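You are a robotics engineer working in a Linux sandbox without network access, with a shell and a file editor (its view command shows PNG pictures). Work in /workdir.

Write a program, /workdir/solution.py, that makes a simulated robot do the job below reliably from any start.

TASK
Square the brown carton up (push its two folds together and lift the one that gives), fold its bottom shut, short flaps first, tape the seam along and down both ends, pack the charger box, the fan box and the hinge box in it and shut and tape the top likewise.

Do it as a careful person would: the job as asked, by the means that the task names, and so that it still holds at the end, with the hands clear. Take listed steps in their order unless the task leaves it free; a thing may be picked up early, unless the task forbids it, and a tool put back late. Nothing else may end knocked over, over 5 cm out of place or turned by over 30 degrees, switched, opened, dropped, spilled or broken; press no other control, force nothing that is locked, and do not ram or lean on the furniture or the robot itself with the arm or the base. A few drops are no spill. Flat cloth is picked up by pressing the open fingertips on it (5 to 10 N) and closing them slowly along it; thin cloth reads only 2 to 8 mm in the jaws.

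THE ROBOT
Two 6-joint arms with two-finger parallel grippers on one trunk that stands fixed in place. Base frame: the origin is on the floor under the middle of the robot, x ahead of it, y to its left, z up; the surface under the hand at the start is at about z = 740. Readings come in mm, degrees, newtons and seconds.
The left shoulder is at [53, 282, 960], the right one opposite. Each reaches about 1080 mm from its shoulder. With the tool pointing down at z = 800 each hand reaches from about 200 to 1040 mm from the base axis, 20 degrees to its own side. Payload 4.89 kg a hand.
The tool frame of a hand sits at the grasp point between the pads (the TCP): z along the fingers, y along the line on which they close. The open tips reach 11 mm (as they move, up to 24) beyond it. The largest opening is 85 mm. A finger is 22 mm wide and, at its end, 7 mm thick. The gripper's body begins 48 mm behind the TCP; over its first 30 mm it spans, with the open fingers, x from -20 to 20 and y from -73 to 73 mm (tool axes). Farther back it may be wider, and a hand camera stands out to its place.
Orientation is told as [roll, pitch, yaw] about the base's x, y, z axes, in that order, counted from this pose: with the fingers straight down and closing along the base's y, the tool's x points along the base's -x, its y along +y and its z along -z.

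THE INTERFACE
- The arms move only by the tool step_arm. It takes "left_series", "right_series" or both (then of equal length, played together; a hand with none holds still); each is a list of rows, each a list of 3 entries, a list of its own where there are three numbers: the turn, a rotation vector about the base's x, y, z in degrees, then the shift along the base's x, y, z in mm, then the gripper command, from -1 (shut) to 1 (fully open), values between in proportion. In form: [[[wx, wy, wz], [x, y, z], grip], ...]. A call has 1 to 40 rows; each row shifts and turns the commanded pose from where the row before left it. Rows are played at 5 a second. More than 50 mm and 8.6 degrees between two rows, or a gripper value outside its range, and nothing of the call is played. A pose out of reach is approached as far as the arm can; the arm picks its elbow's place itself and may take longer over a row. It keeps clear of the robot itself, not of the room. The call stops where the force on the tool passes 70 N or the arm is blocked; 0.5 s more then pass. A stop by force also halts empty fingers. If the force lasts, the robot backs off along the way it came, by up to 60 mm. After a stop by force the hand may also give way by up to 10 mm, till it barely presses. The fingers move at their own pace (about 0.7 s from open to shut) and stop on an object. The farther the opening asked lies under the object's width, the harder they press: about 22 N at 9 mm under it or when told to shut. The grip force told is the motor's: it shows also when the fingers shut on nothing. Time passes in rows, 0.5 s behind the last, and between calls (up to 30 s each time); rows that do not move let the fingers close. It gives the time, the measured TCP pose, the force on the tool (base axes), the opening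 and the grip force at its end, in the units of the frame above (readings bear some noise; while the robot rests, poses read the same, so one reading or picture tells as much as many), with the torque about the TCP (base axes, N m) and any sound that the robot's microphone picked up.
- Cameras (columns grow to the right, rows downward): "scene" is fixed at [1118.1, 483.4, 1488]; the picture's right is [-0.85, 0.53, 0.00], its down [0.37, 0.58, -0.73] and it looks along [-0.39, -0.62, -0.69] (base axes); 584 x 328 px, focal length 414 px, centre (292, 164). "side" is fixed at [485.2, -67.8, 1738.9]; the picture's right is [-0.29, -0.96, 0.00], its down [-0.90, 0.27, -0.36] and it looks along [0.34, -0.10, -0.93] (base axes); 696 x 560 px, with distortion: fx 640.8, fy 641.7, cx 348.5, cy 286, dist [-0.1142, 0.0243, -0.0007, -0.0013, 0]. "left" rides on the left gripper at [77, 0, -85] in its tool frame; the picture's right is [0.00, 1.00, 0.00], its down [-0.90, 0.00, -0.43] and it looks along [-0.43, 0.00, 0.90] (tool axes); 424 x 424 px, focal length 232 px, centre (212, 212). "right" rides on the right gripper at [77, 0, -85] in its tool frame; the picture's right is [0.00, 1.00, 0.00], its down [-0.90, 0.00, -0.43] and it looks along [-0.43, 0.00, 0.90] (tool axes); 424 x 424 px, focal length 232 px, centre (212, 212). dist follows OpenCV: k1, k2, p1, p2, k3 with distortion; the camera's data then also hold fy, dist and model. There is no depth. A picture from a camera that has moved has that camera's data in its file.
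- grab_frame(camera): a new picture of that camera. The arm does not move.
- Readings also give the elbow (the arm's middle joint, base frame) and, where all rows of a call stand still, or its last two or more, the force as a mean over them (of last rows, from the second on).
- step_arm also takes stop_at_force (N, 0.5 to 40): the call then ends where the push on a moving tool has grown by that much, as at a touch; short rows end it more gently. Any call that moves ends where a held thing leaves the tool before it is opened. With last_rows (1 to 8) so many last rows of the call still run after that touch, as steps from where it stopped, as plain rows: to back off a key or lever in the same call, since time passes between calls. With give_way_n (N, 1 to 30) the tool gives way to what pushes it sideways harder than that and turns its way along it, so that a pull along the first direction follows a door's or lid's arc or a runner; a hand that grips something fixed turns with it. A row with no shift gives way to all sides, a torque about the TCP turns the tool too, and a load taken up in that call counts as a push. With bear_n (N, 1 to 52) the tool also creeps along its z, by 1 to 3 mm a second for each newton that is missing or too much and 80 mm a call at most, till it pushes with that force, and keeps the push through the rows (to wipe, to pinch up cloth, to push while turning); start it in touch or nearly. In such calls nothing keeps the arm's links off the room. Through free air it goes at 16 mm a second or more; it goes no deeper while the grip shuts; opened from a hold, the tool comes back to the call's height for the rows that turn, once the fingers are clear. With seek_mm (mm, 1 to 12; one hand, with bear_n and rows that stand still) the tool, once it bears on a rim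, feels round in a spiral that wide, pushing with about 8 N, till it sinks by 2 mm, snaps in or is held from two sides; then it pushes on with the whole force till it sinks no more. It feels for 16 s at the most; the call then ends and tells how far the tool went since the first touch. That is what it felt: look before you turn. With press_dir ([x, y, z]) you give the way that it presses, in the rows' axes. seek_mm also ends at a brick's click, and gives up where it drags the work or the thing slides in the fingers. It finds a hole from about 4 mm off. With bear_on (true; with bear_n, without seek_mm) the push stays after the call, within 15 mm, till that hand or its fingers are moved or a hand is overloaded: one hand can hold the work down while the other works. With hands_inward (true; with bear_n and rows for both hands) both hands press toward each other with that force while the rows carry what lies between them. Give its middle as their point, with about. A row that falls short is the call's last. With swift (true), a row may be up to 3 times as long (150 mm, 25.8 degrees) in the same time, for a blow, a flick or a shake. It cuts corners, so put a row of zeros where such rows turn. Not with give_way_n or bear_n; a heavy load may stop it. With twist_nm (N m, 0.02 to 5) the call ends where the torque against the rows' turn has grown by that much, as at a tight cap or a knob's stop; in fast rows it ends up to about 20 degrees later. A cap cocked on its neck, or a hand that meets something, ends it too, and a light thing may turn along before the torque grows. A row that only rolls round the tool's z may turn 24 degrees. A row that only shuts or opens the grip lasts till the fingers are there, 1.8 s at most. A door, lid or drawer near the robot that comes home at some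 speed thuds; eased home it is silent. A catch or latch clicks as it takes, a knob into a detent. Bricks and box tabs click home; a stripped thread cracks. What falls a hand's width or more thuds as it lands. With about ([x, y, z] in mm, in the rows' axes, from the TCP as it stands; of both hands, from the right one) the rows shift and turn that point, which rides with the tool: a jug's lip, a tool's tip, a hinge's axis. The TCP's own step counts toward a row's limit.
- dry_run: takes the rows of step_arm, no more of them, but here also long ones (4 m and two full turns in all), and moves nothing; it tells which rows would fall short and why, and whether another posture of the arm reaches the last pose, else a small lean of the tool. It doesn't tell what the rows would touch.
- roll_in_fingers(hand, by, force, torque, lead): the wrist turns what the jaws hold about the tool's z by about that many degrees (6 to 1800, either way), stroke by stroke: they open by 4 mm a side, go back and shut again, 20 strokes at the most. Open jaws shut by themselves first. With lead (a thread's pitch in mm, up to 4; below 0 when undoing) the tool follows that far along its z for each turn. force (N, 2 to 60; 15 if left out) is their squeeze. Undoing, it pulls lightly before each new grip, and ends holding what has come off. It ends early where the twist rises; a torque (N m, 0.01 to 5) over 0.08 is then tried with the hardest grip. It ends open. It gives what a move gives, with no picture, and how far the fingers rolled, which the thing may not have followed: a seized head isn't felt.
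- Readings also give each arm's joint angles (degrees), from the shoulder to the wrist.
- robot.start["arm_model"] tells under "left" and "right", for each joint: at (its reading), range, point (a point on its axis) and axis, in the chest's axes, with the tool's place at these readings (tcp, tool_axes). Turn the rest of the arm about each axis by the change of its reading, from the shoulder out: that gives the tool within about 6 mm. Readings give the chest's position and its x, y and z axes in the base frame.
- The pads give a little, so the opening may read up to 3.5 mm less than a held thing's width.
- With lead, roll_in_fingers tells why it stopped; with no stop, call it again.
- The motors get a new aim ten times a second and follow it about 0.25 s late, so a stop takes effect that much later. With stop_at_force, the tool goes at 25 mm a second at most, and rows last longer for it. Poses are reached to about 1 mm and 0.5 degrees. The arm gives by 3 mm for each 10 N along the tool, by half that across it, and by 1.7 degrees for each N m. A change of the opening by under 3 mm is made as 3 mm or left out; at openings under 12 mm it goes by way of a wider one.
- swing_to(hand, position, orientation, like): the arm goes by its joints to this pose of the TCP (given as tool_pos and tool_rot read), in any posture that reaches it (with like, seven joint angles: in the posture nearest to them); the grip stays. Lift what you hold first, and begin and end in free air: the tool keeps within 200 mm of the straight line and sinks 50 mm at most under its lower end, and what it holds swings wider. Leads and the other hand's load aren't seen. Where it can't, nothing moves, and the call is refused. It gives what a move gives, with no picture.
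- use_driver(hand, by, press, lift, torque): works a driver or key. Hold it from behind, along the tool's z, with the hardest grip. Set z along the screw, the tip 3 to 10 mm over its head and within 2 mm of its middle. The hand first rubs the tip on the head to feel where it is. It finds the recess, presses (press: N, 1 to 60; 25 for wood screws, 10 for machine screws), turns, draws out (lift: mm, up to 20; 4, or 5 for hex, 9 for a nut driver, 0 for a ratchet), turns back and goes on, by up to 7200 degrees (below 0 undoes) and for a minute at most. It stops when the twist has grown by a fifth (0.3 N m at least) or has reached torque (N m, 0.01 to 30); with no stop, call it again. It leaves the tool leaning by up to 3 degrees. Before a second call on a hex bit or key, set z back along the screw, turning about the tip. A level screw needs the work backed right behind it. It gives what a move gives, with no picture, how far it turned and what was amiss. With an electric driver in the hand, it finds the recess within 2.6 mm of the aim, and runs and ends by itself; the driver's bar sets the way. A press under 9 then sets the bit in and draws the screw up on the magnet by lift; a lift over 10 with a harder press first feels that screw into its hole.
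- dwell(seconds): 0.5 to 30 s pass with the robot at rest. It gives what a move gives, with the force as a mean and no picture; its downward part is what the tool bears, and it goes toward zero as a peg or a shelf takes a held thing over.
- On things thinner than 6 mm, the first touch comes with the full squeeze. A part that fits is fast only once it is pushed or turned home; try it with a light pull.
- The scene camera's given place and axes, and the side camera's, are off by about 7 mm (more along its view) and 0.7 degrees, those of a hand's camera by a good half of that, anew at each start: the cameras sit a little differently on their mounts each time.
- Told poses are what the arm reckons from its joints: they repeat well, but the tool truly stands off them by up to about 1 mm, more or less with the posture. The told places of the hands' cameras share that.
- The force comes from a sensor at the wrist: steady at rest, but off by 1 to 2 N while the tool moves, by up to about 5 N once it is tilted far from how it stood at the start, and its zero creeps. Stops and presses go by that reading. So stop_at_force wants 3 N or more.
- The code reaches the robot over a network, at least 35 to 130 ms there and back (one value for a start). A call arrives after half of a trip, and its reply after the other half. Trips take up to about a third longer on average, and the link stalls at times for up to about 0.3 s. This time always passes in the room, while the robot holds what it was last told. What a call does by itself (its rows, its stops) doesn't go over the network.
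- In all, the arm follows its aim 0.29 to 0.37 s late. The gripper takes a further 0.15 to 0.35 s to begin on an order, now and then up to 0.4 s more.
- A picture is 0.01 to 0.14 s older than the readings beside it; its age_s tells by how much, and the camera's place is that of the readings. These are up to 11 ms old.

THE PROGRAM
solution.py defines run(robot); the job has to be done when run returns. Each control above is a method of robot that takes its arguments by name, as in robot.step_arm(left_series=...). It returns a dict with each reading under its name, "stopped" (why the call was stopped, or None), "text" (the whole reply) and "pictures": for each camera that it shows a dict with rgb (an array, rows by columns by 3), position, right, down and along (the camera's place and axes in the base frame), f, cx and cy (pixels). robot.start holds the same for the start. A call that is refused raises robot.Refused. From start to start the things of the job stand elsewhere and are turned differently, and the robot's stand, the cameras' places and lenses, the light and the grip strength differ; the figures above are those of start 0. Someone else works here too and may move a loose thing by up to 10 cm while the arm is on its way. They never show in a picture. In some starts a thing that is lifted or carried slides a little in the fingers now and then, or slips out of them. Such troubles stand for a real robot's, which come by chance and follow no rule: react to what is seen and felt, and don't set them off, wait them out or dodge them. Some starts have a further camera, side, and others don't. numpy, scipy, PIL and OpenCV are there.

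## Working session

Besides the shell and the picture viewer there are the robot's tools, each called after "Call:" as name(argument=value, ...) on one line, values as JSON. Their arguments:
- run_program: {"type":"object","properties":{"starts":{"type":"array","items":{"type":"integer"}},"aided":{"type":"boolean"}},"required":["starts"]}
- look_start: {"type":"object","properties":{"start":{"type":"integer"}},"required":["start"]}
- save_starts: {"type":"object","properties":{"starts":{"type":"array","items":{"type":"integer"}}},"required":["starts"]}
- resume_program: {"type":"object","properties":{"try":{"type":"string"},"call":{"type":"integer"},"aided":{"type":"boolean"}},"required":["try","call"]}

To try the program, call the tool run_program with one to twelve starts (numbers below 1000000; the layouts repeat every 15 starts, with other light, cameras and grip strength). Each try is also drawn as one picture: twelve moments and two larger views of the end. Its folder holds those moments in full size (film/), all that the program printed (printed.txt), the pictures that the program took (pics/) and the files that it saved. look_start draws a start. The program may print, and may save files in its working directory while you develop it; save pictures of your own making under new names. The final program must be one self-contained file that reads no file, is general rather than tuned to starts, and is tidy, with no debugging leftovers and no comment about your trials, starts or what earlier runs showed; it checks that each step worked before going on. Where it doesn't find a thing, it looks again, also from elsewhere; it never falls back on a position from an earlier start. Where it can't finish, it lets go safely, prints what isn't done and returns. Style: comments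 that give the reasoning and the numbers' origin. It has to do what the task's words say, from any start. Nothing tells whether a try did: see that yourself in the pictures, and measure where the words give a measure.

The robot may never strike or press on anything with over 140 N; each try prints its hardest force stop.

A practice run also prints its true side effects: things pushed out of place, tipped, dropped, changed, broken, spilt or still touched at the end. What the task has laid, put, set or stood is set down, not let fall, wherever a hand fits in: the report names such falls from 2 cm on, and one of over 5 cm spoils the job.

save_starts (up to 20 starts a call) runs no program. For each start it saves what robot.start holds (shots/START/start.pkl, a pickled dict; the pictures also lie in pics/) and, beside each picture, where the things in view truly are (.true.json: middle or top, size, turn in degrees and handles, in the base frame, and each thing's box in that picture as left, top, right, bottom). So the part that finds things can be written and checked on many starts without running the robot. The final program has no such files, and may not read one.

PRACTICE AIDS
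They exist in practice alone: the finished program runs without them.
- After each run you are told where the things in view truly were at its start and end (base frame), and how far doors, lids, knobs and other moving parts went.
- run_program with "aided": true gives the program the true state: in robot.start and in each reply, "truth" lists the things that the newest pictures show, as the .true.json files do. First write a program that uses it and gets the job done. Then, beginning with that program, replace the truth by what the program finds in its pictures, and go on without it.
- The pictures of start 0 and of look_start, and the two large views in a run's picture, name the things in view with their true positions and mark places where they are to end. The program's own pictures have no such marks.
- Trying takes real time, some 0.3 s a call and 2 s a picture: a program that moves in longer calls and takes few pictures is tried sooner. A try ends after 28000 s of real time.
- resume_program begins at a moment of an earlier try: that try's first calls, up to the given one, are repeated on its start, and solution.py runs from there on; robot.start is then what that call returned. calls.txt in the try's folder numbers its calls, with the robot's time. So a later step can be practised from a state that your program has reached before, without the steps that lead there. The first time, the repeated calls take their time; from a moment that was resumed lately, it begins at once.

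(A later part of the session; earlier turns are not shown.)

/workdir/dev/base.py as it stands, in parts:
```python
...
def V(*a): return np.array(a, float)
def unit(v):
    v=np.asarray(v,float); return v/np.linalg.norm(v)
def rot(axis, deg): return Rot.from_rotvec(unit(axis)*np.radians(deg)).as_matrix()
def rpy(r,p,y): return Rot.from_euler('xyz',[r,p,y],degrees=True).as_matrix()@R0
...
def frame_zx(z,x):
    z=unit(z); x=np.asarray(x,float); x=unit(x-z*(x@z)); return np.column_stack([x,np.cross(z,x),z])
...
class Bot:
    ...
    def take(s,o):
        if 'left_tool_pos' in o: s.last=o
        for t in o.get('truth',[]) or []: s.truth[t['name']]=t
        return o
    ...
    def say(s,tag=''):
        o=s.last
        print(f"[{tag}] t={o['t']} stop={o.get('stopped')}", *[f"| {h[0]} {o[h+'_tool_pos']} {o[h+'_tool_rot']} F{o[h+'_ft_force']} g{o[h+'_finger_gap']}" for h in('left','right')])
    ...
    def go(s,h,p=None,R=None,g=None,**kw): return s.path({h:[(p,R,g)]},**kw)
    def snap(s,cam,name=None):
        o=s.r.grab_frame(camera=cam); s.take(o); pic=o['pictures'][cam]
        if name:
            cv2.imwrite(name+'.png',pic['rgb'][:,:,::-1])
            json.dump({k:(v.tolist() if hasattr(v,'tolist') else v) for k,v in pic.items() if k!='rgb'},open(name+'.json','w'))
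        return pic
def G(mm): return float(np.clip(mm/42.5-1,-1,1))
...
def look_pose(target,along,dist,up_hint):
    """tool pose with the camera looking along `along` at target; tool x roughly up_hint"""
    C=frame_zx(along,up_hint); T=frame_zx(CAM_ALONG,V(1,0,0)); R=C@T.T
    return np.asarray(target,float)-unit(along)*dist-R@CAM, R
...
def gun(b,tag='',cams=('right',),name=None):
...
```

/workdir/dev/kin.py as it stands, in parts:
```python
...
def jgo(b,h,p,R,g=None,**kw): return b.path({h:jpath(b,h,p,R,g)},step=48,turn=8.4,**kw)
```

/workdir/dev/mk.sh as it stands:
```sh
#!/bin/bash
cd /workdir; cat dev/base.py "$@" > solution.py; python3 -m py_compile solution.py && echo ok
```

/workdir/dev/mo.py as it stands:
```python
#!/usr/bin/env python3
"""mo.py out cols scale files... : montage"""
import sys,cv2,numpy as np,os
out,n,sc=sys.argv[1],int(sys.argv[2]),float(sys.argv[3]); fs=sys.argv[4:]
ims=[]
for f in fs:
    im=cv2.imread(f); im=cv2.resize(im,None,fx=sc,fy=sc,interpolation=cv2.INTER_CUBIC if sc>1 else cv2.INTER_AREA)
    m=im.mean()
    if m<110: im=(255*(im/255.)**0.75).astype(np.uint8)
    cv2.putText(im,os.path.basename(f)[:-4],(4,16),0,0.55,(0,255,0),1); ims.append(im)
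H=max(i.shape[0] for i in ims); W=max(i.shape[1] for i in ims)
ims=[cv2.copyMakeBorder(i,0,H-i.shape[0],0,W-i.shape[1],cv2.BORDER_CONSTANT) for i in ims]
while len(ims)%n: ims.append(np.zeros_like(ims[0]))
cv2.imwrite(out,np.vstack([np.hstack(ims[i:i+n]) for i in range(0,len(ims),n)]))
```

View /workdir/tmp/a.png

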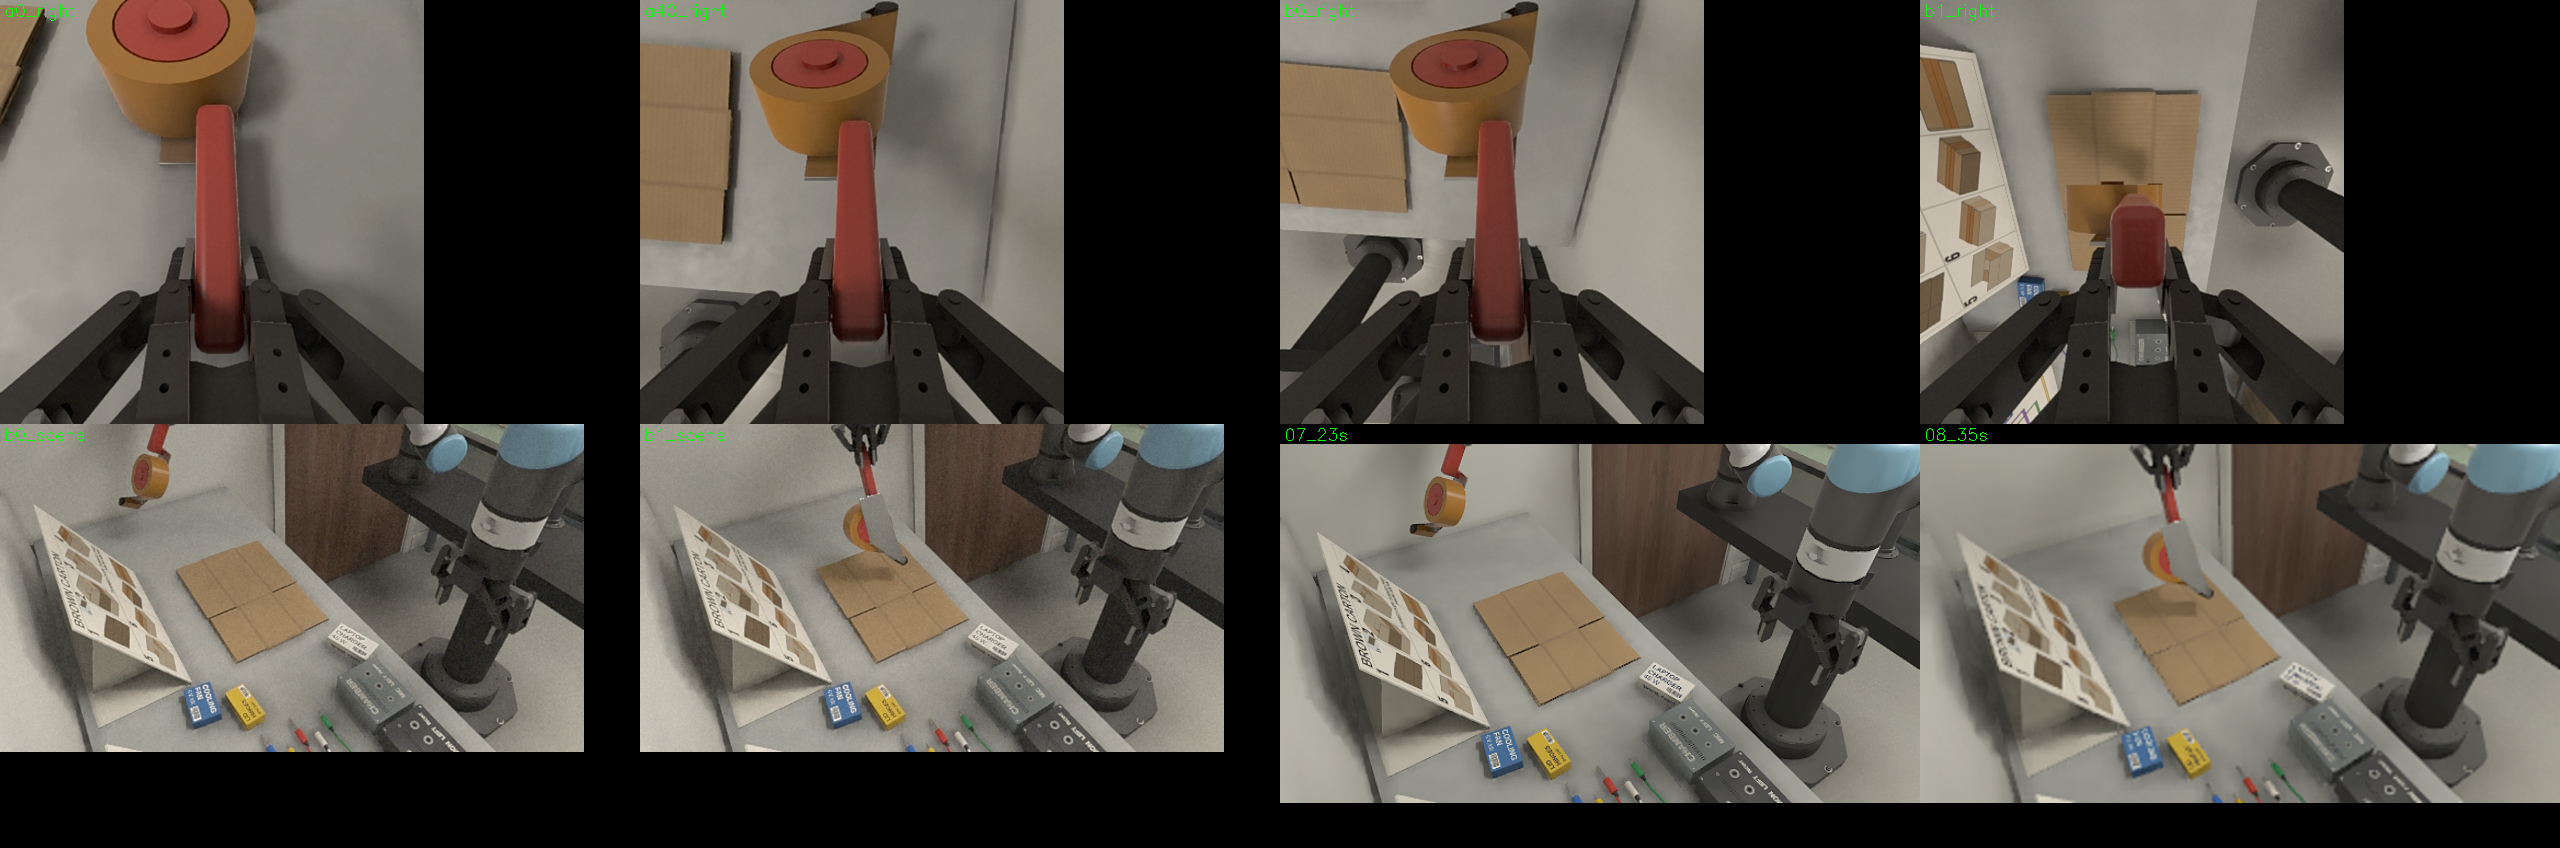

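```bash
cd /workdir; cat > dev/e5.py <<'EOF'
Z=V(0,0,1)
def gunpose(roller,m,phi):
    """gun frame (origin handle centre; columns u,w,z) for roller centre, travel direction m, handle elevation phi"""
    a=np.radians(phi); u=-(np.cos(a)*m+np.sin(a)*Z); w=-np.sin(a)*m+np.cos(a)*Z
    Gm=np.column_stack([u,w,np.cross(u,w)]); return roller-Gm@V(236,-35,0),Gm
def inhand(b):
    T=b.truth['red tape gun']; R=b.R('right'); p=b.p('right'); hd=R.T@(V(*T['handles'][0])-p); c=R.T@(V(*T['centre'])-p)
    u=c-hd; u[1]=0; u=unit(u); w=V(0,-1,0); return V(hd[0],0,hd[2]),np.column_stack([u,w,np.cross(u,w)])
def tool(H,roller,m,phi):
    o,Gm=gunpose(roller,m,phi); R=Gm@H[1].T; return o-R@H[0],R
def mean(b,tag,s=1.0):
    o=b.take(b.r.dwell(seconds=s)); print('   mean',tag,o['right_ft_force'],o['right_torque'],'L',o['left_ft_force'])
def run(robot):
    b=Bot(robot)
    b.go('right',V(700,-560,980),rpy(0,0,0),1); b.snap('right')
    T=b.truth['red tape gun']
    g=V(*T['centre']); yaw=T['yaw']; u=rot((0,0,1),yaw)@V(1,0,0); w=np.cross(Z,u); hd=V(*T['handles'][0])
    R=frame_zx(u*np.sin(np.radians(35))-Z*np.cos(np.radians(35)),Z); p=hd+u*35+Z*3
    jgo(b,'right',p-R[:,2]*70+Z*50,R,G(50)); b.go('right',p-R[:,2]*70); b.go('right',p,R,step=20); b.say('at'); mean(b,'empty',2)
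    b.go('right',g=-1,hold=4); gun(b,'grip',name='a0')
    b.go('right',p+Z*150,step=15); gun(b,'lift',name='a1'); mean(b,'held',2)
    robot.dwell(seconds=10); gun(b,'later')
    H=inhand(b); m=V(-1,0,0); print(H)
    jgo(b,'right',*tool(H,V(890,-330,800),m,75)); gun(b,'over',cams=('right','scene'),name='b0'); mean(b,'air',2)
    H=inhand(b)
    p,R=look_pose(V(840,-330,760),V(0,-1,-0.75),230,V(0,0,1)); p,R=V(800,-190,790),frame_zx(V(0.15,-0.75,-0.66),Z)
    jgo(b,'left',p+Z*50,R,-1); o=b.go('left',p-Z*40,step=2,stop_at_force=15); b.say('left'); gun(b,'l',cams=('left',),name='b1')
EOF
dev/mk.sh dev/kin.py dev/e5.py
```

```text
ok
```

Call:
run_program(starts=[0], aided=true)

```text
start 0: the program ran to its end; ended at 57 s after 21 calls; force stops 0; side effects: carton left is still touched; tape gun is still touched; picture: runs/008_start0/film.png
truly, at the start (base frame, mm): brown carton middle [795.0, -165.0, 742.0], turned -90.0 degrees; charger box middle [682.0, 46.0, 758.0], turned 109.0 degrees; brown carton inside top [750.0, -165.0, 818.0], turned -90.0 degrees; fan box middle [1026.0, 4.0, 752.0], turned 82.0 degrees; hinge box middle [956.0, 53.0, 753.0], turned -87.0 degrees; brown carton back bottom flap middle [706.0, -315.0, 751.0], turned to 0.0 degrees (shut 90.0, open 0.0); brown carton back wall middle [795.0, -315.0, 751.0], turned to 178.0 degrees (shut 90.0, open 0.0); brown carton front bottom flap middle [706.0, -165.0, 742.0], turned to 0.0 degrees (shut 90.0, open 0.0); green plug middle [836.0, 160.0, 746.0], turned 1.0 degrees; brown carton left bottom flap middle [710.0, -130.0, 748.0], turned to 0.0 degrees (shut 90.0, open 0.0); white plug middle [866.0, 184.0, 746.0], turned 1.0 degrees; brown carton back top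 flap middle [884.0, -315.0, 751.0], turned to 0.0 degrees (shut 90.0, open 0.0); brown carton left wall middle [795.0, -130.0, 748.0], turned to 2.0 degrees (shut 90.0, open 0.0); red plug middle [894.0, 152.0, 747.0], turned 179.0 degrees; yellow plug middle [926.0, 184.0, 746.0], turned 1.0 degrees; brown carton front top flap middle [884.0, -165.0, 742.0], turned to 0.0 degrees (shut 90.0, open 0.0)
truly, at the end (base frame, mm): brown carton middle [795.0, -165.0, 742.0], turned -90.0 degrees; charger box middle [682.0, 46.0, 758.0], turned 109.0 degrees; brown carton inside top [750.0, -165.0, 818.0], turned -90.0 degrees; fan box middle [1026.0, 4.0, 752.0], turned 82.0 degrees; hinge box middle [956.0, 53.0, 753.0], turned -87.0 degrees; brown carton left wall middle [795.0, -130.0, 748.0], turned to 2.0 degrees (shut 90.0, open 0.0); red tape gun middle [904.0, -332.0, 950.0], turned -2.0 degrees; brown carton front top flap middle [884.0, -165.0, 742.0], turned to 0.0 degrees (shut 90.0, open 0.0); brown carton left top flap middle [880.0, -130.0, 748.0], turned to 0.0 degrees (shut 90.0, open 0.0); brown carton front bottom flap middle [706.0, -165.0, 742.0], turned to 0.0 degrees (shut 90.0, open 0.0); brown carton left bottom flap middle [710.0, -130.0, 748.0], turned to 0.0 degrees (shut 90.0, open 0.0); brown carton back wall middle [795.0, -315.0, 751.0], turned to 178.0 degrees (shut 90.0, open 0.0); brown carton back top flap middle [884.0, -315.0, 751.0], turned to 0.0 degrees (shut 90.0, open 0.0); brown carton back bottom flap middle [706.0, -315.0, 751.0], turned to 0.0 degrees (shut 90.0, open 0.0); carton leaflet middle [1119.0, -270.0, 873.0], turned -90.0 degrees; green plug middle [836.0, 160.0, 746.0], turned 1.0 degrees
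truly, parts that move: brown carton back bottom flap turns from 90 (shut) to 0 (open) degrees: 0 at the start, 0 to 0 on the way, 0 at the end; brown carton back wall turns from 90 (shut) to 0 (open) degrees: 178 at the start, 178 to 178 on the way, 178 at the end; brown carton front bottom flap turns from 90 (shut) to 0 (open) degrees: 0 at the start, 0 to 0 on the way, 0 at the end; brown carton left bottom flap turns from 90 (shut) to 0 (open) degrees: 0 at the start, 0 to 0 on the way, 0 at the end; brown carton back top flap turns from 90 (shut) to 0 (open) degrees: 0 at the start, 0 to 0 on the way, 0 at the end; brown carton left wall turns from 90 (shut) to 0 (open) degrees: 2 at the start, 2 to 2 on the way, 2 at the end; brown carton front top flap turns from 90 (shut) to 0 (open) degrees: 0 at the start, 0 to 0 on the way, 0 at the end; brown carton right bottom flap turns from 90 (shut) to 0 (open) degrees: -0 at the start, -0 to -0 on the way, -0 at the end
[at] t=10.8 stop=None | l [670.3, 255.9, 1038.6] [0.0, 0.0, 0.0] F[0.7, -0.8, 0.0] g85.2 | r [752.6, -595.4, 771.9] [-0.1, 35.0, -175.0] F[-1.3, -0.8, 1.0] g50.4
   mean empty [-1.3, -0.5, 1.0] [0.1, -0.09, 0.1] L [0.7, -1.2, -0.2]
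  <grip> t=15.7 hd(tool)[-30.7   0.3 -18. ] c(tool)[ 46.3 -17.5  35.9] yaw5.0 tilt0 z[740.0, 798.0] | p [752.3, -595.6, 771.8] F [-1.9, -0.9, 1.2] M [0.06, -0.16, 0.1] gap 22.0 22.1 
  <lift> t=18.6 hd(tool)[-23.3   0.6 -23.7] c(tool)[ 42.8 -17.4  42.1] yaw5.0 tilt10 z[856.0, 967.0] | p [751.5, -594.5, 921.9] F [-1.9, -0.7, -3.6] M [0.01, 0.14, 0.08] gap 22.0 21.7 
   mean held [-1.6, -0.7, -3.7] [0.01, 0.16, 0.09] L [0.7, -0.6, -0.5]
  <later> t=21.2 hd(tool)[-23.4   0.6 -23.7] c(tool)[ 42.8 -17.3  43.7] yaw5.0 tilt10 z[856.0, 967.0] | p [751.6, -594.5, 922.1] F [-1.6, -0.7, -3.7] M [0.01, 0.16, 0.09] gap 22.0 21.3 
(array([-23.4,   0. , -23.7]), array([[ 0.7,  0. ,  0.7],
       [ 0. , -1. ,  0. ],
       [ 0.7,  0. , -0.7]]))
  <over> t=41.4 hd(tool)[-23.9  -0.2 -23.5] c(tool)[ 42.4 -17.7  42.7] yaw-2.0 tilt90 z[785.0, 1114.0] | p [871.4, -331.6, 1003.6] F [-4.0, 1.2, -3.6] M [-0.11, -0.25, -0.5] gap 22.0 22.1 
   mean air [-4.2, 1.1, -3.5] [-0.1, -0.26, -0.53] L [0.6, -0.9, -0.6]
[left] t=57.3 stop=stopped in row 38 (left hand): the force on the tool changed by as much as was asked; the commanded pose now lies on the row's line, as far along as the tool got | l [800.9, -189.6, 775.3] [-0.1, 49.3, 101.3] F[-1.4, -0.7, -0.3] g0.0 | r [871.5, -331.7, 1003.9] [-20.5, -42.6, 104.1] F[-3.6, 0.1, -3.4] g22.0
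  <l> t=57.3 hd(tool)[-23.8  -0.1 -23.2] c(tool)[ 42.5 -17.5  43. ] yaw-2.0 tilt90 z[785.0, 1115.0] | p [871.5, -331.7, 1003.9] F [-3.6, 0.1, -3.4] M [-0.02, -0.2, -0.43] gap 22.0 22.2 stopped in row 38 (left hand): the force on the tool changed by as much as was asked; the commanded pose now lies on the row's line, as far along as the tool got
```

```bash
cd /workdir; sed -n '/^Z=V/,/^def run/p' dev/e5.py | head -n -1 > dev/gunlib.py; cat > dev/e6.py <<'EOF'
def run(robot):
    b=Bot(robot); b.go('left',b.p('left')+V(0,0,-5)); gun(b,'s'); H=inhand(b); m=V(-1,0,0)
    b.go('right',*tool(H,V(890,-330,772),m,75)); mean(b,'air')
    def rep(tag):
        gun(b,tag,cams=('left','right'),name=f'c{b.n}'); b.n+=1
        T=b.truth['red tape gun']; hd=V(*T['handles'][0]); c=V(*T['centre'])
        mean(b,tag,0.5)
    for z in (766,763,760):
        b.go('right',*tool(H,V(890,-330,z),m,75),step=2); rep(z)
    for x in (880,860,820,780):
        b.go('right',*tool(H,V(x,-330,760),m,75),step=5); rep(x)
    print(b.last['text'])
EOF
dev/mk.sh dev/kin.py dev/gunlib.py dev/e6.py
```

```text
ok
```

Call:
resume_program(try="008_start0", call=21, aided=true)

```text
start 0: the program ran to its end; ended at 80 s after 32 calls; force stops 0; side effects: carton left is still touched; tape gun is still touched; picture: runs/009_start0/film.png
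truly, at the start (base frame, mm): brown carton middle [795.0, -165.0, 742.0], turned -90.0 degrees; charger box middle [682.0, 46.0, 758.0], turned 109.0 degrees; brown carton inside top [750.0, -165.0, 818.0], turned -90.0 degrees; fan box middle [1026.0, 4.0, 752.0], turned 82.0 degrees; hinge box middle [956.0, 53.0, 753.0], turned -87.0 degrees; brown carton back bottom flap middle [706.0, -315.0, 751.0], turned to 0.0 degrees (shut 90.0, open 0.0); brown carton back wall middle [795.0, -315.0, 751.0], turned to 178.0 degrees (shut 90.0, open 0.0); brown carton front bottom flap middle [706.0, -165.0, 742.0], turned to 0.0 degrees (shut 90.0, open 0.0); green plug middle [836.0, 160.0, 746.0], turned 1.0 degrees; brown carton left bottom flap middle [710.0, -130.0, 748.0], turned to 0.0 degrees (shut 90.0, open 0.0); white plug middle [866.0, 184.0, 746.0], turned 1.0 degrees; brown carton back top flap middle [884.0, -315.0, 751.0], turned to 0.0 degrees (shut 90.0, open 0.0); brown carton left wall middle [795.0, -130.0, 748.0], turned to 2.0 degrees (shut 90.0, open 0.0); red plug middle [894.0, 152.0, 747.0], turned 179.0 degrees; yellow plug middle [926.0, 184.0, 746.0], turned 1.0 degrees; brown carton front top flap middle [884.0, -165.0, 742.0], turned to 0.0 degrees (shut 90.0, open 0.0)
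truly, at the end (base frame, mm): brown carton middle [795.0, -165.0, 744.0], turned -90.0 degrees; charger box middle [682.0, 46.0, 758.0], turned 109.0 degrees; brown carton inside top [751.0, -166.0, 820.0], turned -90.0 degrees; fan box middle [1026.0, 4.0, 752.0], turned 82.0 degrees; hinge box middle [956.0, 53.0, 753.0], turned -87.0 degrees; brown carton left wall middle [795.0, -130.0, 751.0], turned to 2.0 degrees (shut 90.0, open 0.0); red tape gun middle [795.0, -330.0, 914.0], turned 1.0 degrees; brown carton front top flap middle [884.0, -165.0, 744.0], turned to 0.0 degrees (shut 90.0, open 0.0); brown carton left top flap middle [880.0, -130.0, 751.0], turned to 0.0 degrees (shut 90.0, open 0.0); brown carton front bottom flap middle [706.0, -165.0, 744.0], turned to 0.0 degrees (shut 90.0, open 0.0); brown carton left bottom flap middle [710.0, -130.0, 751.0], turned to 0.0 degrees (shut 90.0, open 0.0); brown carton back wall middle [795.0, -315.0, 750.0], turned to 178.0 degrees (shut 90.0, open 0.0); brown carton back top flap middle [884.0, -315.0, 750.0], turned to 0.5 degrees (shut 90.0, open 0.0); brown carton back bottom flap middle [706.0, -315.0, 750.0], turned to 0.0 degrees (shut 90.0, open 0.0); carton leaflet middle [1119.0, -270.0, 873.0], turned -90.0 degrees; green plug middle [836.0, 160.0, 746.0], turned 1.0 degrees
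truly, parts that move: brown carton back bottom flap turns from 90 (shut) to 0 (open) degrees: 0 at the start, 0 to 0 on the way, 0 at the end; brown carton back wall turns from 90 (shut) to 0 (open) degrees: 178 at the start, 178 to 178 on the way, 178 at the end; brown carton front bottom flap turns from 90 (shut) to 0 (open) degrees: 0 at the start, 0 to 0 on the way, 0 at the end; brown carton left bottom flap turns from 90 (shut) to 0 (open) degrees: 0 at the start, 0 to 0 on the way, 0 at the end; brown carton back top flap turns from 90 (shut) to 0 (open) degrees: 0 at the start, 0 to 0.6 on the way, 0.5 at the end; brown carton left wall turns from 90 (shut) to 0 (open) degrees: 2 at the start, 2 to 2 on the way, 2 at the end; brown carton front top flap turns from 90 (shut) to 0 (open) degrees: 0 at the start, 0 to 0 on the way, 0 at the end; brown carton left top flap turns from 90 (shut) to 0 (open) degrees: 0 at the start, 0 to 0 on the way, 0 at the end
0 tilt90 z[752.0, 1081.0] | p [870.7, -330.4, 970.9] F [-3.2, 0.6, -3.9] M [-0.01, -0.16, -0.4] gap 22.0 22.0 
   mean 766 [-3.2, 0.6, -3.8] [-0.02, -0.15, -0.4] L [-1.9, -1.1, 7.7]
  <763> t=64.5 hd(tool)[-23.   -0.4 -23. ] c(tool)[ 42.4 -17.9  42.8] yaw0.0 tilt90 z[750.0, 1079.0] | p [871.1, -330.1, 968.5] F [-4.5, 0.9, -3.2] M [-0.12, -0.27, -0.52] gap 22.0 21.9 
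   mean 763 [-4.3, 1.1, -3.3] [-0.13, -0.27, -0.51] L [-1.5, -1.3, 7.4]
  <760> t=66.7 hd(tool)[-23.3  -0.1 -23.7] c(tool)[ 43.3 -18.1  42.6] yaw0.0 tilt90 z[749.0, 1078.0] | p [870.6, -330.7, 967.9] F [-4.7, 1.1, 3.4] M [-0.12, -0.38, -0.53] gap 22.0 21.5 
   mean 760 [-4.2, 1.0, 3.5] [-0.1, -0.35, -0.49] L [-1.2, -1.6, 7.4]
  <880> t=69.0 hd(tool)[-23.2  -0.3 -23.1] c(tool)[ 42.9 -18.   43.2] yaw0.0 tilt90 z[749.0, 1079.0] | p [861.8, -331.1, 967.5] F [-2.8, 1.7, 6.4] M [-0.08, -0.7, -0.45] gap 22.0 21.8 
   mean 880 [-2.6, 1.5, 6.9] [-0.13, -0.68, -0.44] L [-1.2, -2.0, 7.3]
  <860> t=71.8 hd(tool)[-23.2  -0.4 -22.8] c(tool)[ 42.8 -17.9  43. ] yaw1.0 tilt90 z[749.0, 1079.0] | p [842.4, -331.2, 967.6] F [-1.8, 1.1, 10.2] M [-0.18, -0.86, -0.45] gap 22.0 21.4 
   mean 860 [-1.9, 1.2, 10.4] [-0.2, -0.85, -0.47] L [-1.0, -1.9, 7.7]
  <820> t=75.5 hd(tool)[-23.2  -0.6 -22.4] c(tool)[ 42.2 -17.8  43.3] yaw2.0 tilt90 z[749.0, 1079.0] | p [800.9, -330.3, 967.7] F [-1.8, 1.0, 15.8] M [-0.09, -0.99, -0.51] gap 22.0 21.9 
   mean 820 [-2.0, 0.9, 15.8] [-0.05, -0.98, -0.53] L [-1.1, -2.4, 8.1]
  <780> t=78.9 hd(tool)[-23.4   0.  -22.9] c(tool)[ 42.5 -18.2  42.8] yaw1.0 tilt90 z[749.0, 1078.0] | p [761.6, -330.3, 967.4] F [-1.4, 1.4, 18.5] M [0.28, -1.15, -0.49] gap 22.0 21.9 
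   mean 780 [-1.5, 1.6, 18.6] [0.27, -1.17, -0.5] L [-0.5, -2.3, 9.1]
t: 80.1
left_tool_pos: [800.9, -189.8, 776.2]
left_tool_rot: [-0.5, 50.0, 100.8]
left_ft_force: [-0.5, -2.3, 9.1]
left_mean force: [-0.79, -2.3, 8.89]
left_torque: [-0.45, -0.19, 0.01]
left_finger_gap: 0.0
left_grasp_force: 11.8
left_joint angles: [21.9, 71.7, 0.0, 51.9, 156.9, 50.2, 135.3]
left_elbow: [432.0, 263.1, 1093.1]
right_tool_pos: [761.6, -330.3, 967.4]
right_tool_rot: [-21.1, -43.2, 104.6]
right_ft_force: [-1.5, 1.6, 18.6]
right_mean force: [-1.48, 1.64, 18.68]
right_torque: [0.27, -1.17, -0.5]
right_finger_gap: 22.0
right_grasp_force: 22.0
right_joint angles: [-18.8, 29.2, 0.0, 90.1, 114.8, 43.0, -116.9]
right_elbow: [259.0, -480.0, 1331.1]
chest position: [-0.7, 0.4, 959.9]
chest axes: [[1.0, 0.0, 0.0008], [0.0, 1.0, -0.0003], [-0.0008, 0.0003, 1.0]]
```

```bash
cd /workdir; r=runs/009_start0; dev/mo.py tmp/a.png 3 1.3 $r/c{2,4,6}_left.png $r/c{2,4,6}_right.png
```

```text
(no output)
```

View /workdir/tmp/a.png

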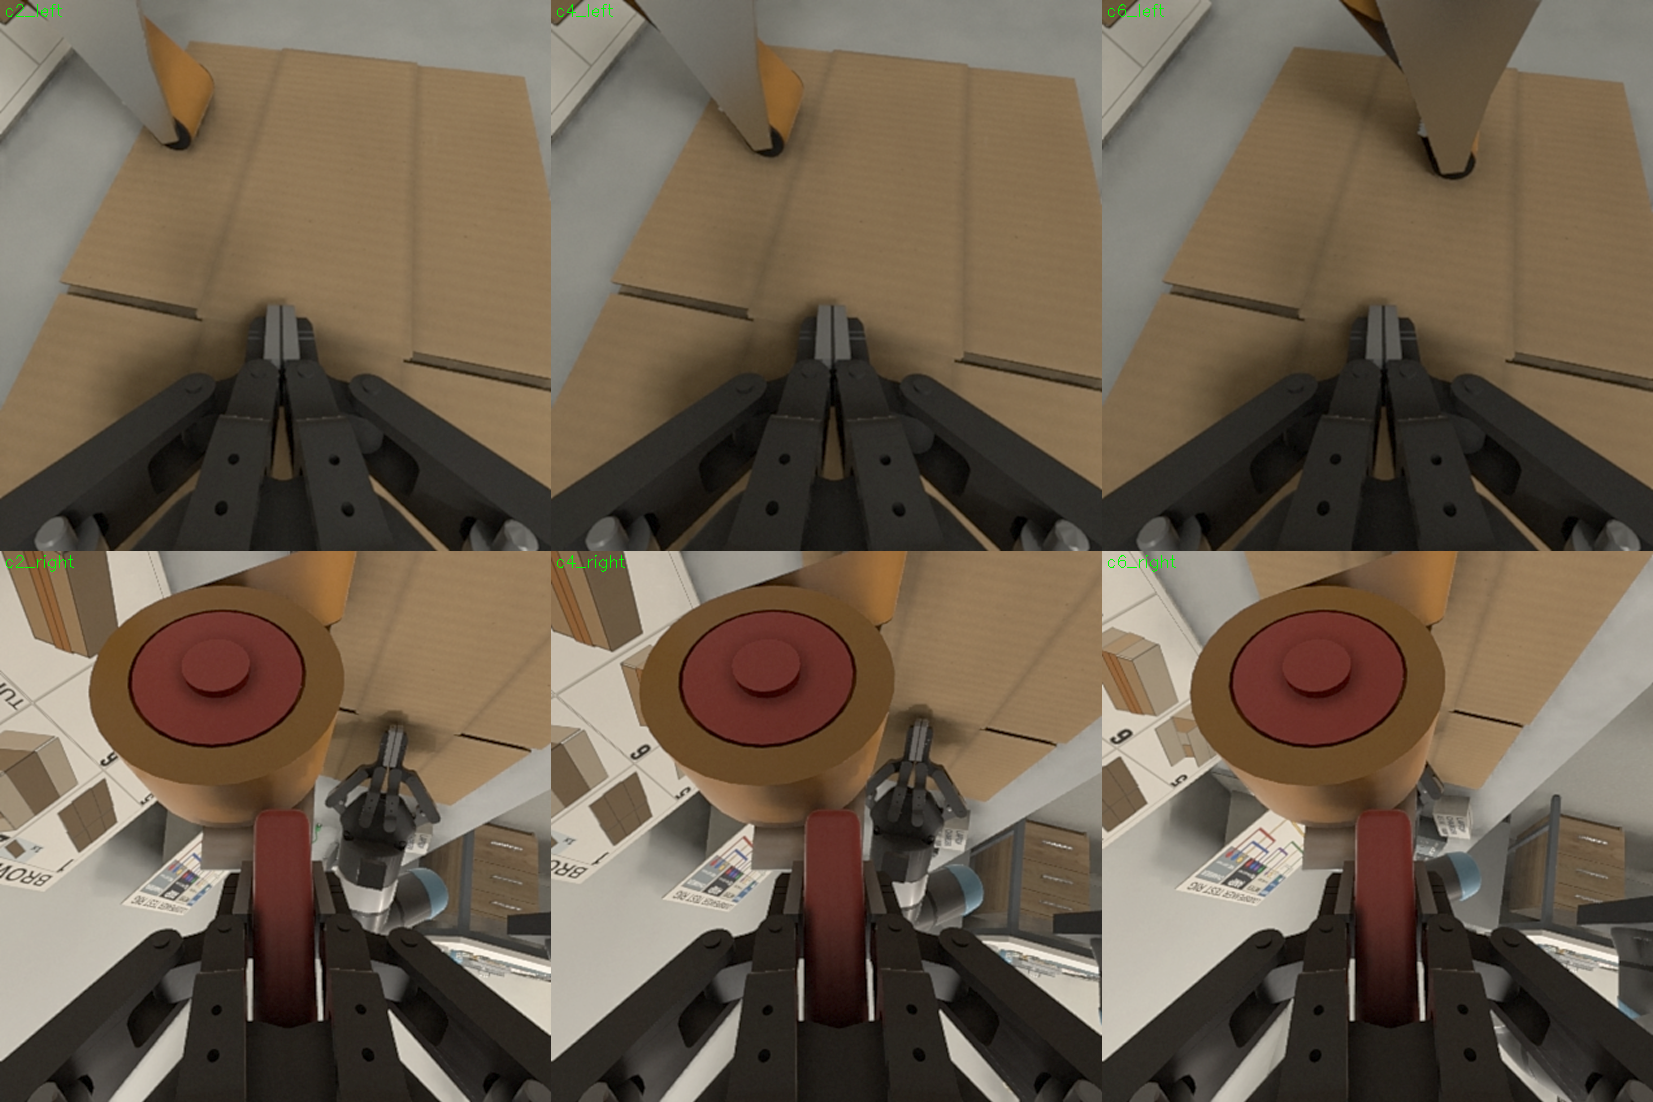

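```bash
cd /workdir
cat > dev/e6.py <<'EOF'
def run(robot):
    b=Bot(robot); b.go('left',b.p('left')+V(0,0,-5)); gun(b,'s'); H=inhand(b); m=V(-1,0,0)
    for phi,x0,x1,y in ((40,840,760,-300),(20,840,760,-300),(75,760,840,-300),(105,820,760,-360),(122,780,720,-360)):
        try:
            jgo(b,'right',*tool(H,V(x0,y,780),m,phi)); b.go('right',*tool(H,V(x0,y,765),m,phi)); mean(b,f'air{phi}')
        except ValueError as e: print(e); continue
        o=b.go('right',b.p('right')-Z*20,step=1.5,stop_at_force=7); b.go('right',b.p('right')-Z*2); mean(b,'press',2)
        b.go('right',b.p('right')+V(x1-x0,0,-1),step=5); mean(b,'drawn'); gun(b,phi,cams=('left',),name=f'c{phi}')
        b.go('right',b.p('right')+Z*25,step=5); mean(b,'up'); b.snap('left',f'd{phi}')
EOF
dev/mk.sh dev/kin.py dev/gunlib.py dev/e6.py
```

```text
ok
```

Call:
resume_program(try="008_start0", call=21, aided=true)

```text
start 0: the program ran to its end; ended at 119 s after 38 calls; force stops 0; side effects: carton left is still touched; tape gun is still touched; picture: runs/010_start0/film.png
truly, at the start (base frame, mm): brown carton middle [795.0, -165.0, 742.0], turned -90.0 degrees; charger box middle [682.0, 46.0, 758.0], turned 109.0 degrees; brown carton inside top [750.0, -165.0, 818.0], turned -90.0 degrees; fan box middle [1026.0, 4.0, 752.0], turned 82.0 degrees; hinge box middle [956.0, 53.0, 753.0], turned -87.0 degrees; brown carton back bottom flap middle [706.0, -315.0, 751.0], turned to 0.0 degrees (shut 90.0, open 0.0); brown carton back wall middle [795.0, -315.0, 751.0], turned to 178.0 degrees (shut 90.0, open 0.0); brown carton front bottom flap middle [706.0, -165.0, 742.0], turned to 0.0 degrees (shut 90.0, open 0.0); green plug middle [836.0, 160.0, 746.0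], turned 1.0 degrees; brown carton left bottom flap middle [710.0, -130.0, 748.0], turned to 0.0 degrees (shut 90.0, open 0.0); white plug middle [866.0, 184.0, 746.0], turned 1.0 degrees; brown carton back top flap middle [884.0, -315.0, 751.0], turned to 0.0 degrees (shut 90.0, open 0.0); brown carton left wall middle [795.0, -130.0, 748.0], turned to 2.0 degrees (shut 90.0, open 0.0); red plug middle [894.0, 152.0, 747.0], turned 179.0 degrees; yellow plug middle [926.0, 184.0, 746.0], turned 1.0 degrees; brown carton front top flap middle [884.0, -165.0, 742.0], turned to 0.0 degrees (shut 90.0, open 0.0)
truly, at the end (base frame, mm): brown carton middle [795.0, -165.0, 742.0], turned -90.0 degrees; charger box middle [682.0, 46.0, 758.0], turned 109.0 degrees; brown carton inside top [751.0, -165.0, 818.0], turned -90.0 degrees; fan box middle [1026.0, 4.0, 752.0], turned 82.0 degrees; hinge box middle [956.0, 53.0, 753.0], turned -87.0 degrees; brown carton left wall middle [795.0, -130.0, 748.0], turned to 2.0 degrees (shut 90.0, open 0.0); red tape gun middle [854.0, -300.0, 936.0], turned -1.0 degrees; brown carton front top flap middle [884.0, -165.0, 742.0], turned to 0.0 degrees (shut 90.0, open 0.0); brown carton left top flap middle [880.0, -130.0, 748.0], turned to 0.0 degrees (shut 90.0, open 0.0); brown carton front bottom flap middle [706.0, -165.0, 742.0], turned to 0.0 degrees (shut 90.0, open 0.0); brown carton left bottom flap middle [710.0, -130.0, 748.0], turned to 0.0 degrees (shut 90.0, open 0.0); brown carton back wall middle [796.0, -315.0, 751.0], turned to 178.0 degrees (shut 90.0, open 0.0); brown carton back top flap middle [884.0, -315.0, 751.0], turned to 0.0 degrees (shut 90.0, open 0.0); brown carton back bottom flap middle [707.0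, -315.0, 751.0], turned to 0.0 degrees (shut 90.0, open 0.0); carton leaflet middle [1119.0, -270.0, 873.0], turned -90.0 degrees; green plug middle [836.0, 160.0, 746.0], turned 1.0 degrees
truly, parts that move: brown carton back bottom flap turns from 90 (shut) to 0 (open) degrees: 0 at the start, 0 to 0 on the way, 0 at the end; brown carton back wall turns from 90 (shut) to 0 (open) degrees: 178 at the start, 178 to 178 on the way, 178 at the end; brown carton front bottom flap turns from 90 (shut) to 0 (open) degrees: 0 at the start, 0 to 0 on the way, 0 at the end; brown carton left bottom flap turns from 90 (shut) to 0 (open) degrees: 0 at the start, 0 to 0 on the way, 0 at the end; brown carton back top flap turns from 90 (shut) to 0 (open) degrees: 0 at the start, 0 to 0 on the way, 0 at the end; brown carton left wall turns from 90 (shut) to 0 (open) degrees: 2 at the start, 2 to 2 on the way, 2 at the end; brown carton front top flap turns from 90 (shut) to 0 (open) degrees: 0 at the start, 0 to 0 on the way, 0 at the end; brown carton left top flap turns from 90 (shut) to 0 (open) degrees: 0 at the start, 0 to 0 on the way, 0 at the end
  <s> t=58.2 hd(tool)[-23.4  -0.3 -22.9] c(tool)[ 42.9 -17.8  43.3] yaw-2.0 tilt90 z[786.0, 1115.0] | p [871.1, -331.7, 1004.3] F [-3.5, 0.3, -3.1] M [-0.07, -0.18, -0.42] gap 22.0 22.1 
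   mean air40 [-4.2, 1.0, -2.5] [-0.13, 0.15, -0.51] L [-1.6, -1.3, 7.6]
   mean press [-4.7, 0.7, 4.1] [-0.02, -0.89, -0.57] L [-0.7, -1.3, -1.3]
   mean drawn [-3.3, 0.9, 5.0] [0.06, -1.14, -0.49] L [-0.4, -1.6, -1.4]
  <40> t=75.6 hd(tool)[-23.6  -0.  -23.5] c(tool)[ 42.2 -18.5  43.5] yaw0.0 tilt90 z[748.0, 1032.0] | p [626.5, -301.0, 911.9] F [-3.3, 0.9, 5.0] M [0.06, -1.14, -0.49] gap 22.0 21.9 
   mean up [-4.5, 0.7, -3.2] [-0.04, 0.06, -0.54] L [-0.8, -1.7, -1.2]
   mean air20 [-4.7, 1.6, -3.3] [-0.01, 0.24, -0.62] L [-1.0, -1.7, -1.0]
   mean press [-5.3, 1.6, 0.3] [-0.07, -0.14, -0.68] L [-0.5, -1.7, -1.4]
   mean drawn [-5.7, 0.8, 0.8] [0.01, -0.33, -0.61] L [-0.4, -1.7, -1.5]
  <20> t=95.2 hd(tool)[-23.2  -0.5 -22.7] c(tool)[ 43.  -18.   42.7] yaw-1.0 tilt90 z[749.0, 960.0] | p [579.8, -301.5, 855.9] F [-5.7, 0.8, 0.8] M [0.01, -0.33, -0.61] gap 22.0 21.9 
   mean up [-5.0, 0.6, -2.9] [0.0, 0.27, -0.58] L [-1.0, -1.6, -2.3]
   mean air75 [-4.1, 0.6, -2.4] [-0.17, -0.2, -0.47] L [-0.3, -1.5, -2.4]
   mean press [-5.3, 0.9, 3.1] [-0.04, -0.37, -0.57] L [-0.7, -1.6, -1.9]
   mean drawn [-5.2, 0.2, 7.4] [0.02, -0.2, -0.49] L [-0.6, -1.9, -1.4]
  <75> t=116.0 hd(tool)[-23.5  -0.8 -22.8] c(tool)[ 43.1 -17.9  43.2] yaw-1.0 tilt90 z[750.0, 1079.0] | p [820.8, -301.3, 968.2] F [-5.2, 0.2, 7.4] M [0.02, -0.2, -0.49] gap 22.0 21.8 
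   mean up [-3.8, 0.7, -3.9] [-0.03, -0.2, -0.47] L [-1.0, -1.1, -2.2]
unreachable right [ 906.4 -360.4  967.3] [ 20.8 -43.1  75.5]
unreachable right [ 917.4 -360.4  933.8] [ 41.5 -36.9  62. ]
```

```bash
cd /workdir; r=$(ls -d runs/* | tail -1); grep mean $r/printed.txt | cut -c1-70 | head -12; dev/mo.py tmp/a.png 4 1.0 $r/c*_left.png $r/d1*.png
```

```text
   mean air40 [-4.2, 1.0, -2.5] [-0.13, 0.15, -0.51] L [-1.6, -1.3, 7.
   mean press [-4.7, 0.7, 4.1] [-0.02, -0.89, -0.57] L [-0.7, -1.3, -1
   mean drawn [-3.3, 0.9, 5.0] [0.06, -1.14, -0.49] L [-0.4, -1.6, -1.
   mean up [-4.5, 0.7, -3.2] [-0.04, 0.06, -0.54] L [-0.8, -1.7, -1.2]
   mean air20 [-4.7, 1.6, -3.3] [-0.01, 0.24, -0.62] L [-1.0, -1.7, -1
   mean press [-5.3, 1.6, 0.3] [-0.07, -0.14, -0.68] L [-0.5, -1.7, -1
   mean drawn [-5.7, 0.8, 0.8] [0.01, -0.33, -0.61] L [-0.4, -1.7, -1.
   mean up [-5.0, 0.6, -2.9] [0.0, 0.27, -0.58] L [-1.0, -1.6, -2.3]
   mean air75 [-4.1, 0.6, -2.4] [-0.17, -0.2, -0.47] L [-0.3, -1.5, -2
   mean press [-5.3, 0.9, 3.1] [-0.04, -0.37, -0.57] L [-0.7, -1.6, -1
   mean drawn [-5.2, 0.2, 7.4] [0.02, -0.2, -0.49] L [-0.6, -1.9, -1.4
   mean up [-3.8, 0.7, -3.9] [-0.03, -0.2, -0.47] L [-1.0, -1.1, -2.2][ WARN:0@0.056] global loadsave.cpp:275 findDecoder imread_('runs/010_start0/d1*.png'): can't open/read file: check file path/integrity
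Traceback (most recent call last):
  File "/workdir/dev/mo.py", line 7, in <module>
    im=cv2.imread(f); im=cv2.resize(im,None,fx=sc,fy=sc,interpolation=cv2.INTER_CUBIC if sc>1 else cv2.INTER_AREA)
                         ~~~~~~~~~~^^^^^^^^^^^^^^^^^^^^^^^^^^^^^^^^^^^^^^^^^^^^^^^^^^^^^^^^^^^^^^^^^^^^^^^^^^^^^^^
cv2.error: OpenCV(4.12.0) /io/opencv/modules/imgproc/src/resize.cpp:4208: error: (-215:Assertion failed) !ssize.empty() in function 'resize'
```

View /workdir/tmp/a.png

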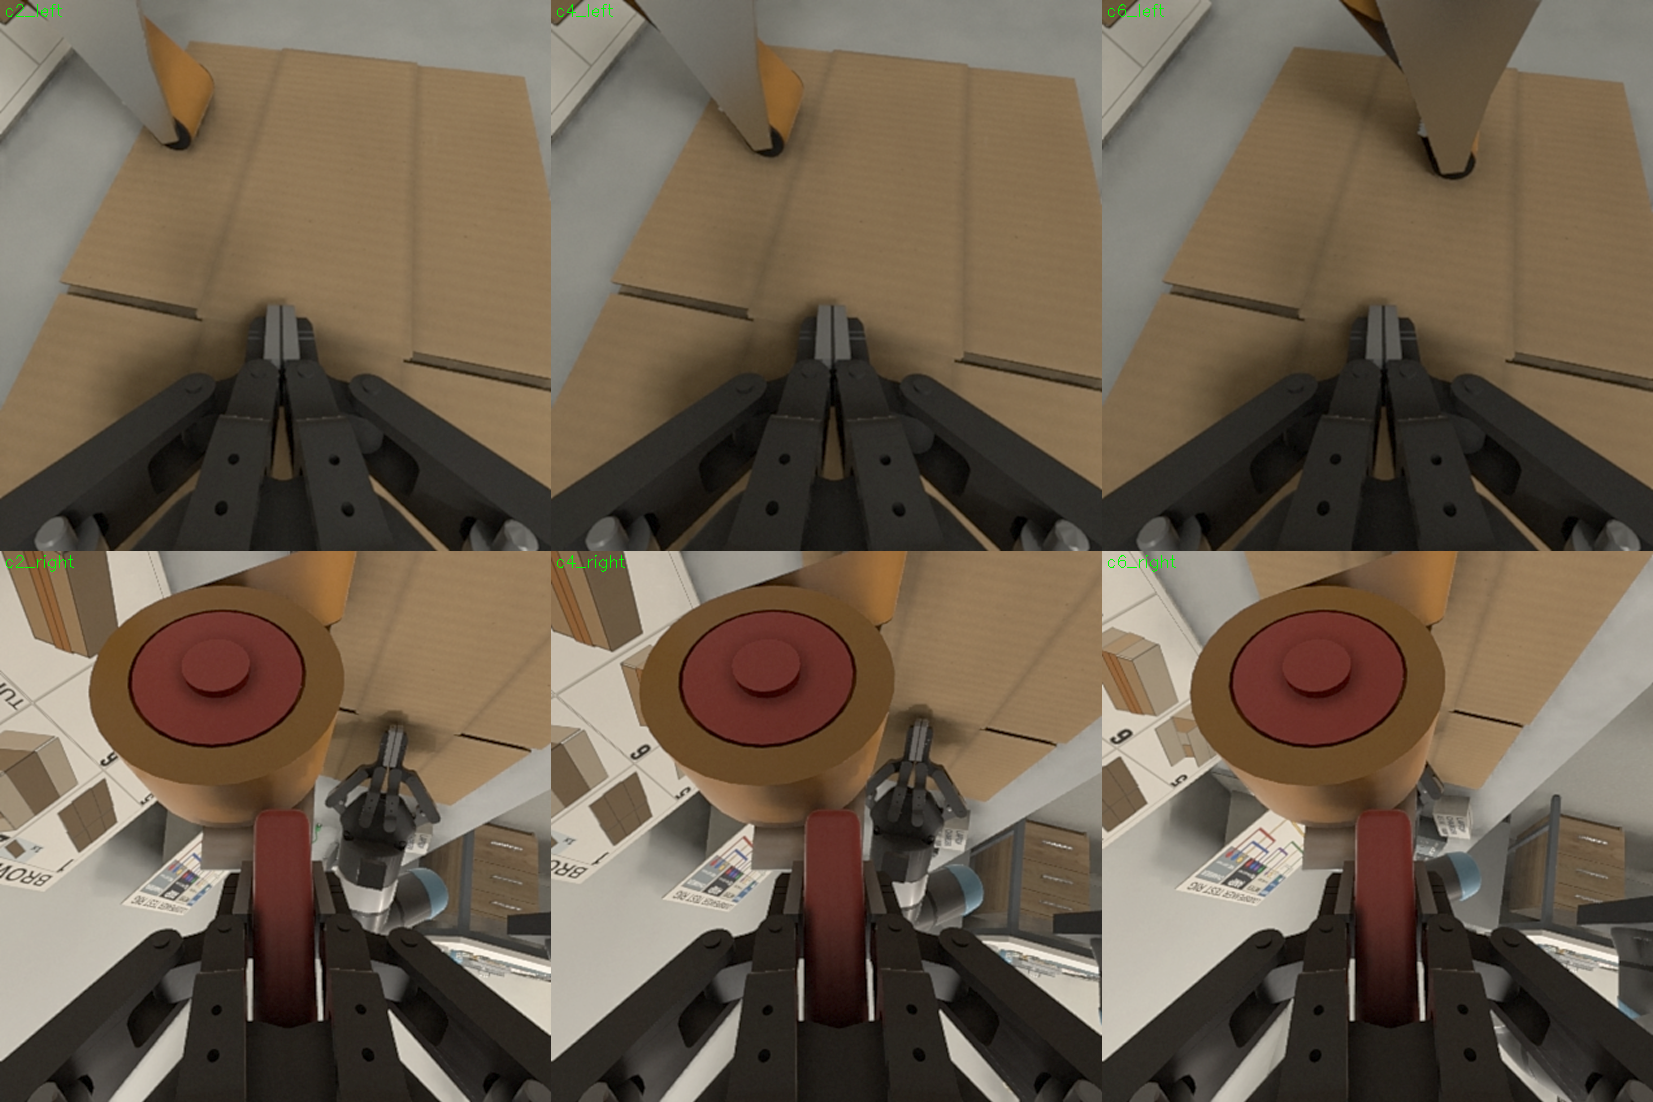

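```bash
cd /workdir; r=runs/010_start0; ls $r; dev/mo.py tmp/a.png 3 0.9 $r/d40.png $r/d20.png $r/d75.png
```

```text
c20_left.json
c20_left.png
c40_left.json
c40_left.png
c75_left.json
c75_left.png
calls.txt
d20.json
d20.png
d40.json
d40.png
d75.json
d75.png
film
film.png
pics
printed.txt
solution.py
```

View /workdir/tmp/a.png

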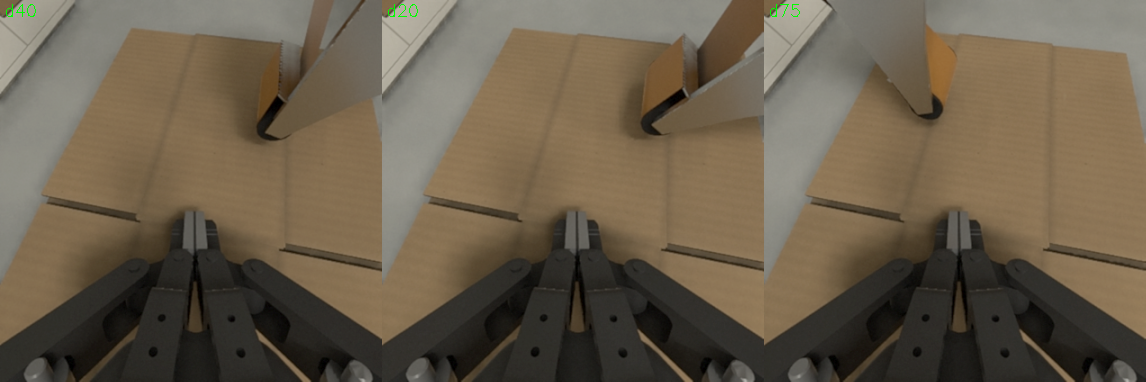

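```bash
cd /workdir
cat > dev/e6.py <<'EOF'
def run(robot):
    b=Bot(robot); gun(b,'s'); H=inhand(b); m=V(-1,0,0)
    b.go('left',b.p('left')+V(0,0,30)); b.go('left',b.p('left')+V(-20,170,0))
    for phi,x0,x1,y in ((60,785,750,-130),(60,750,700,-130)):
        if x0>760:
            jgo(b,'right',*tool(H,V(x0,y,780),m,phi)); b.go('right',*tool(H,V(x0,y,765),m,phi)); mean(b,f'air{phi}')
            o=b.go('right',b.p('right')-Z*20,step=1.5,stop_at_force=7); b.go('right',b.p('right')-Z*3); mean(b,'press',2)
        b.go('right',b.p('right')+V(x1-x0,0,-2),step=5); mean(b,'drawn'); gun(b,phi,cams=('left',),name=f'c{x1}')
    b.go('right',b.p('right')+Z*25,step=5); mean(b,'up'); b.snap('left',f'd')
EOF
dev/mk.sh dev/kin.py dev/gunlib.py dev/e6.py
```

```text
ok
```

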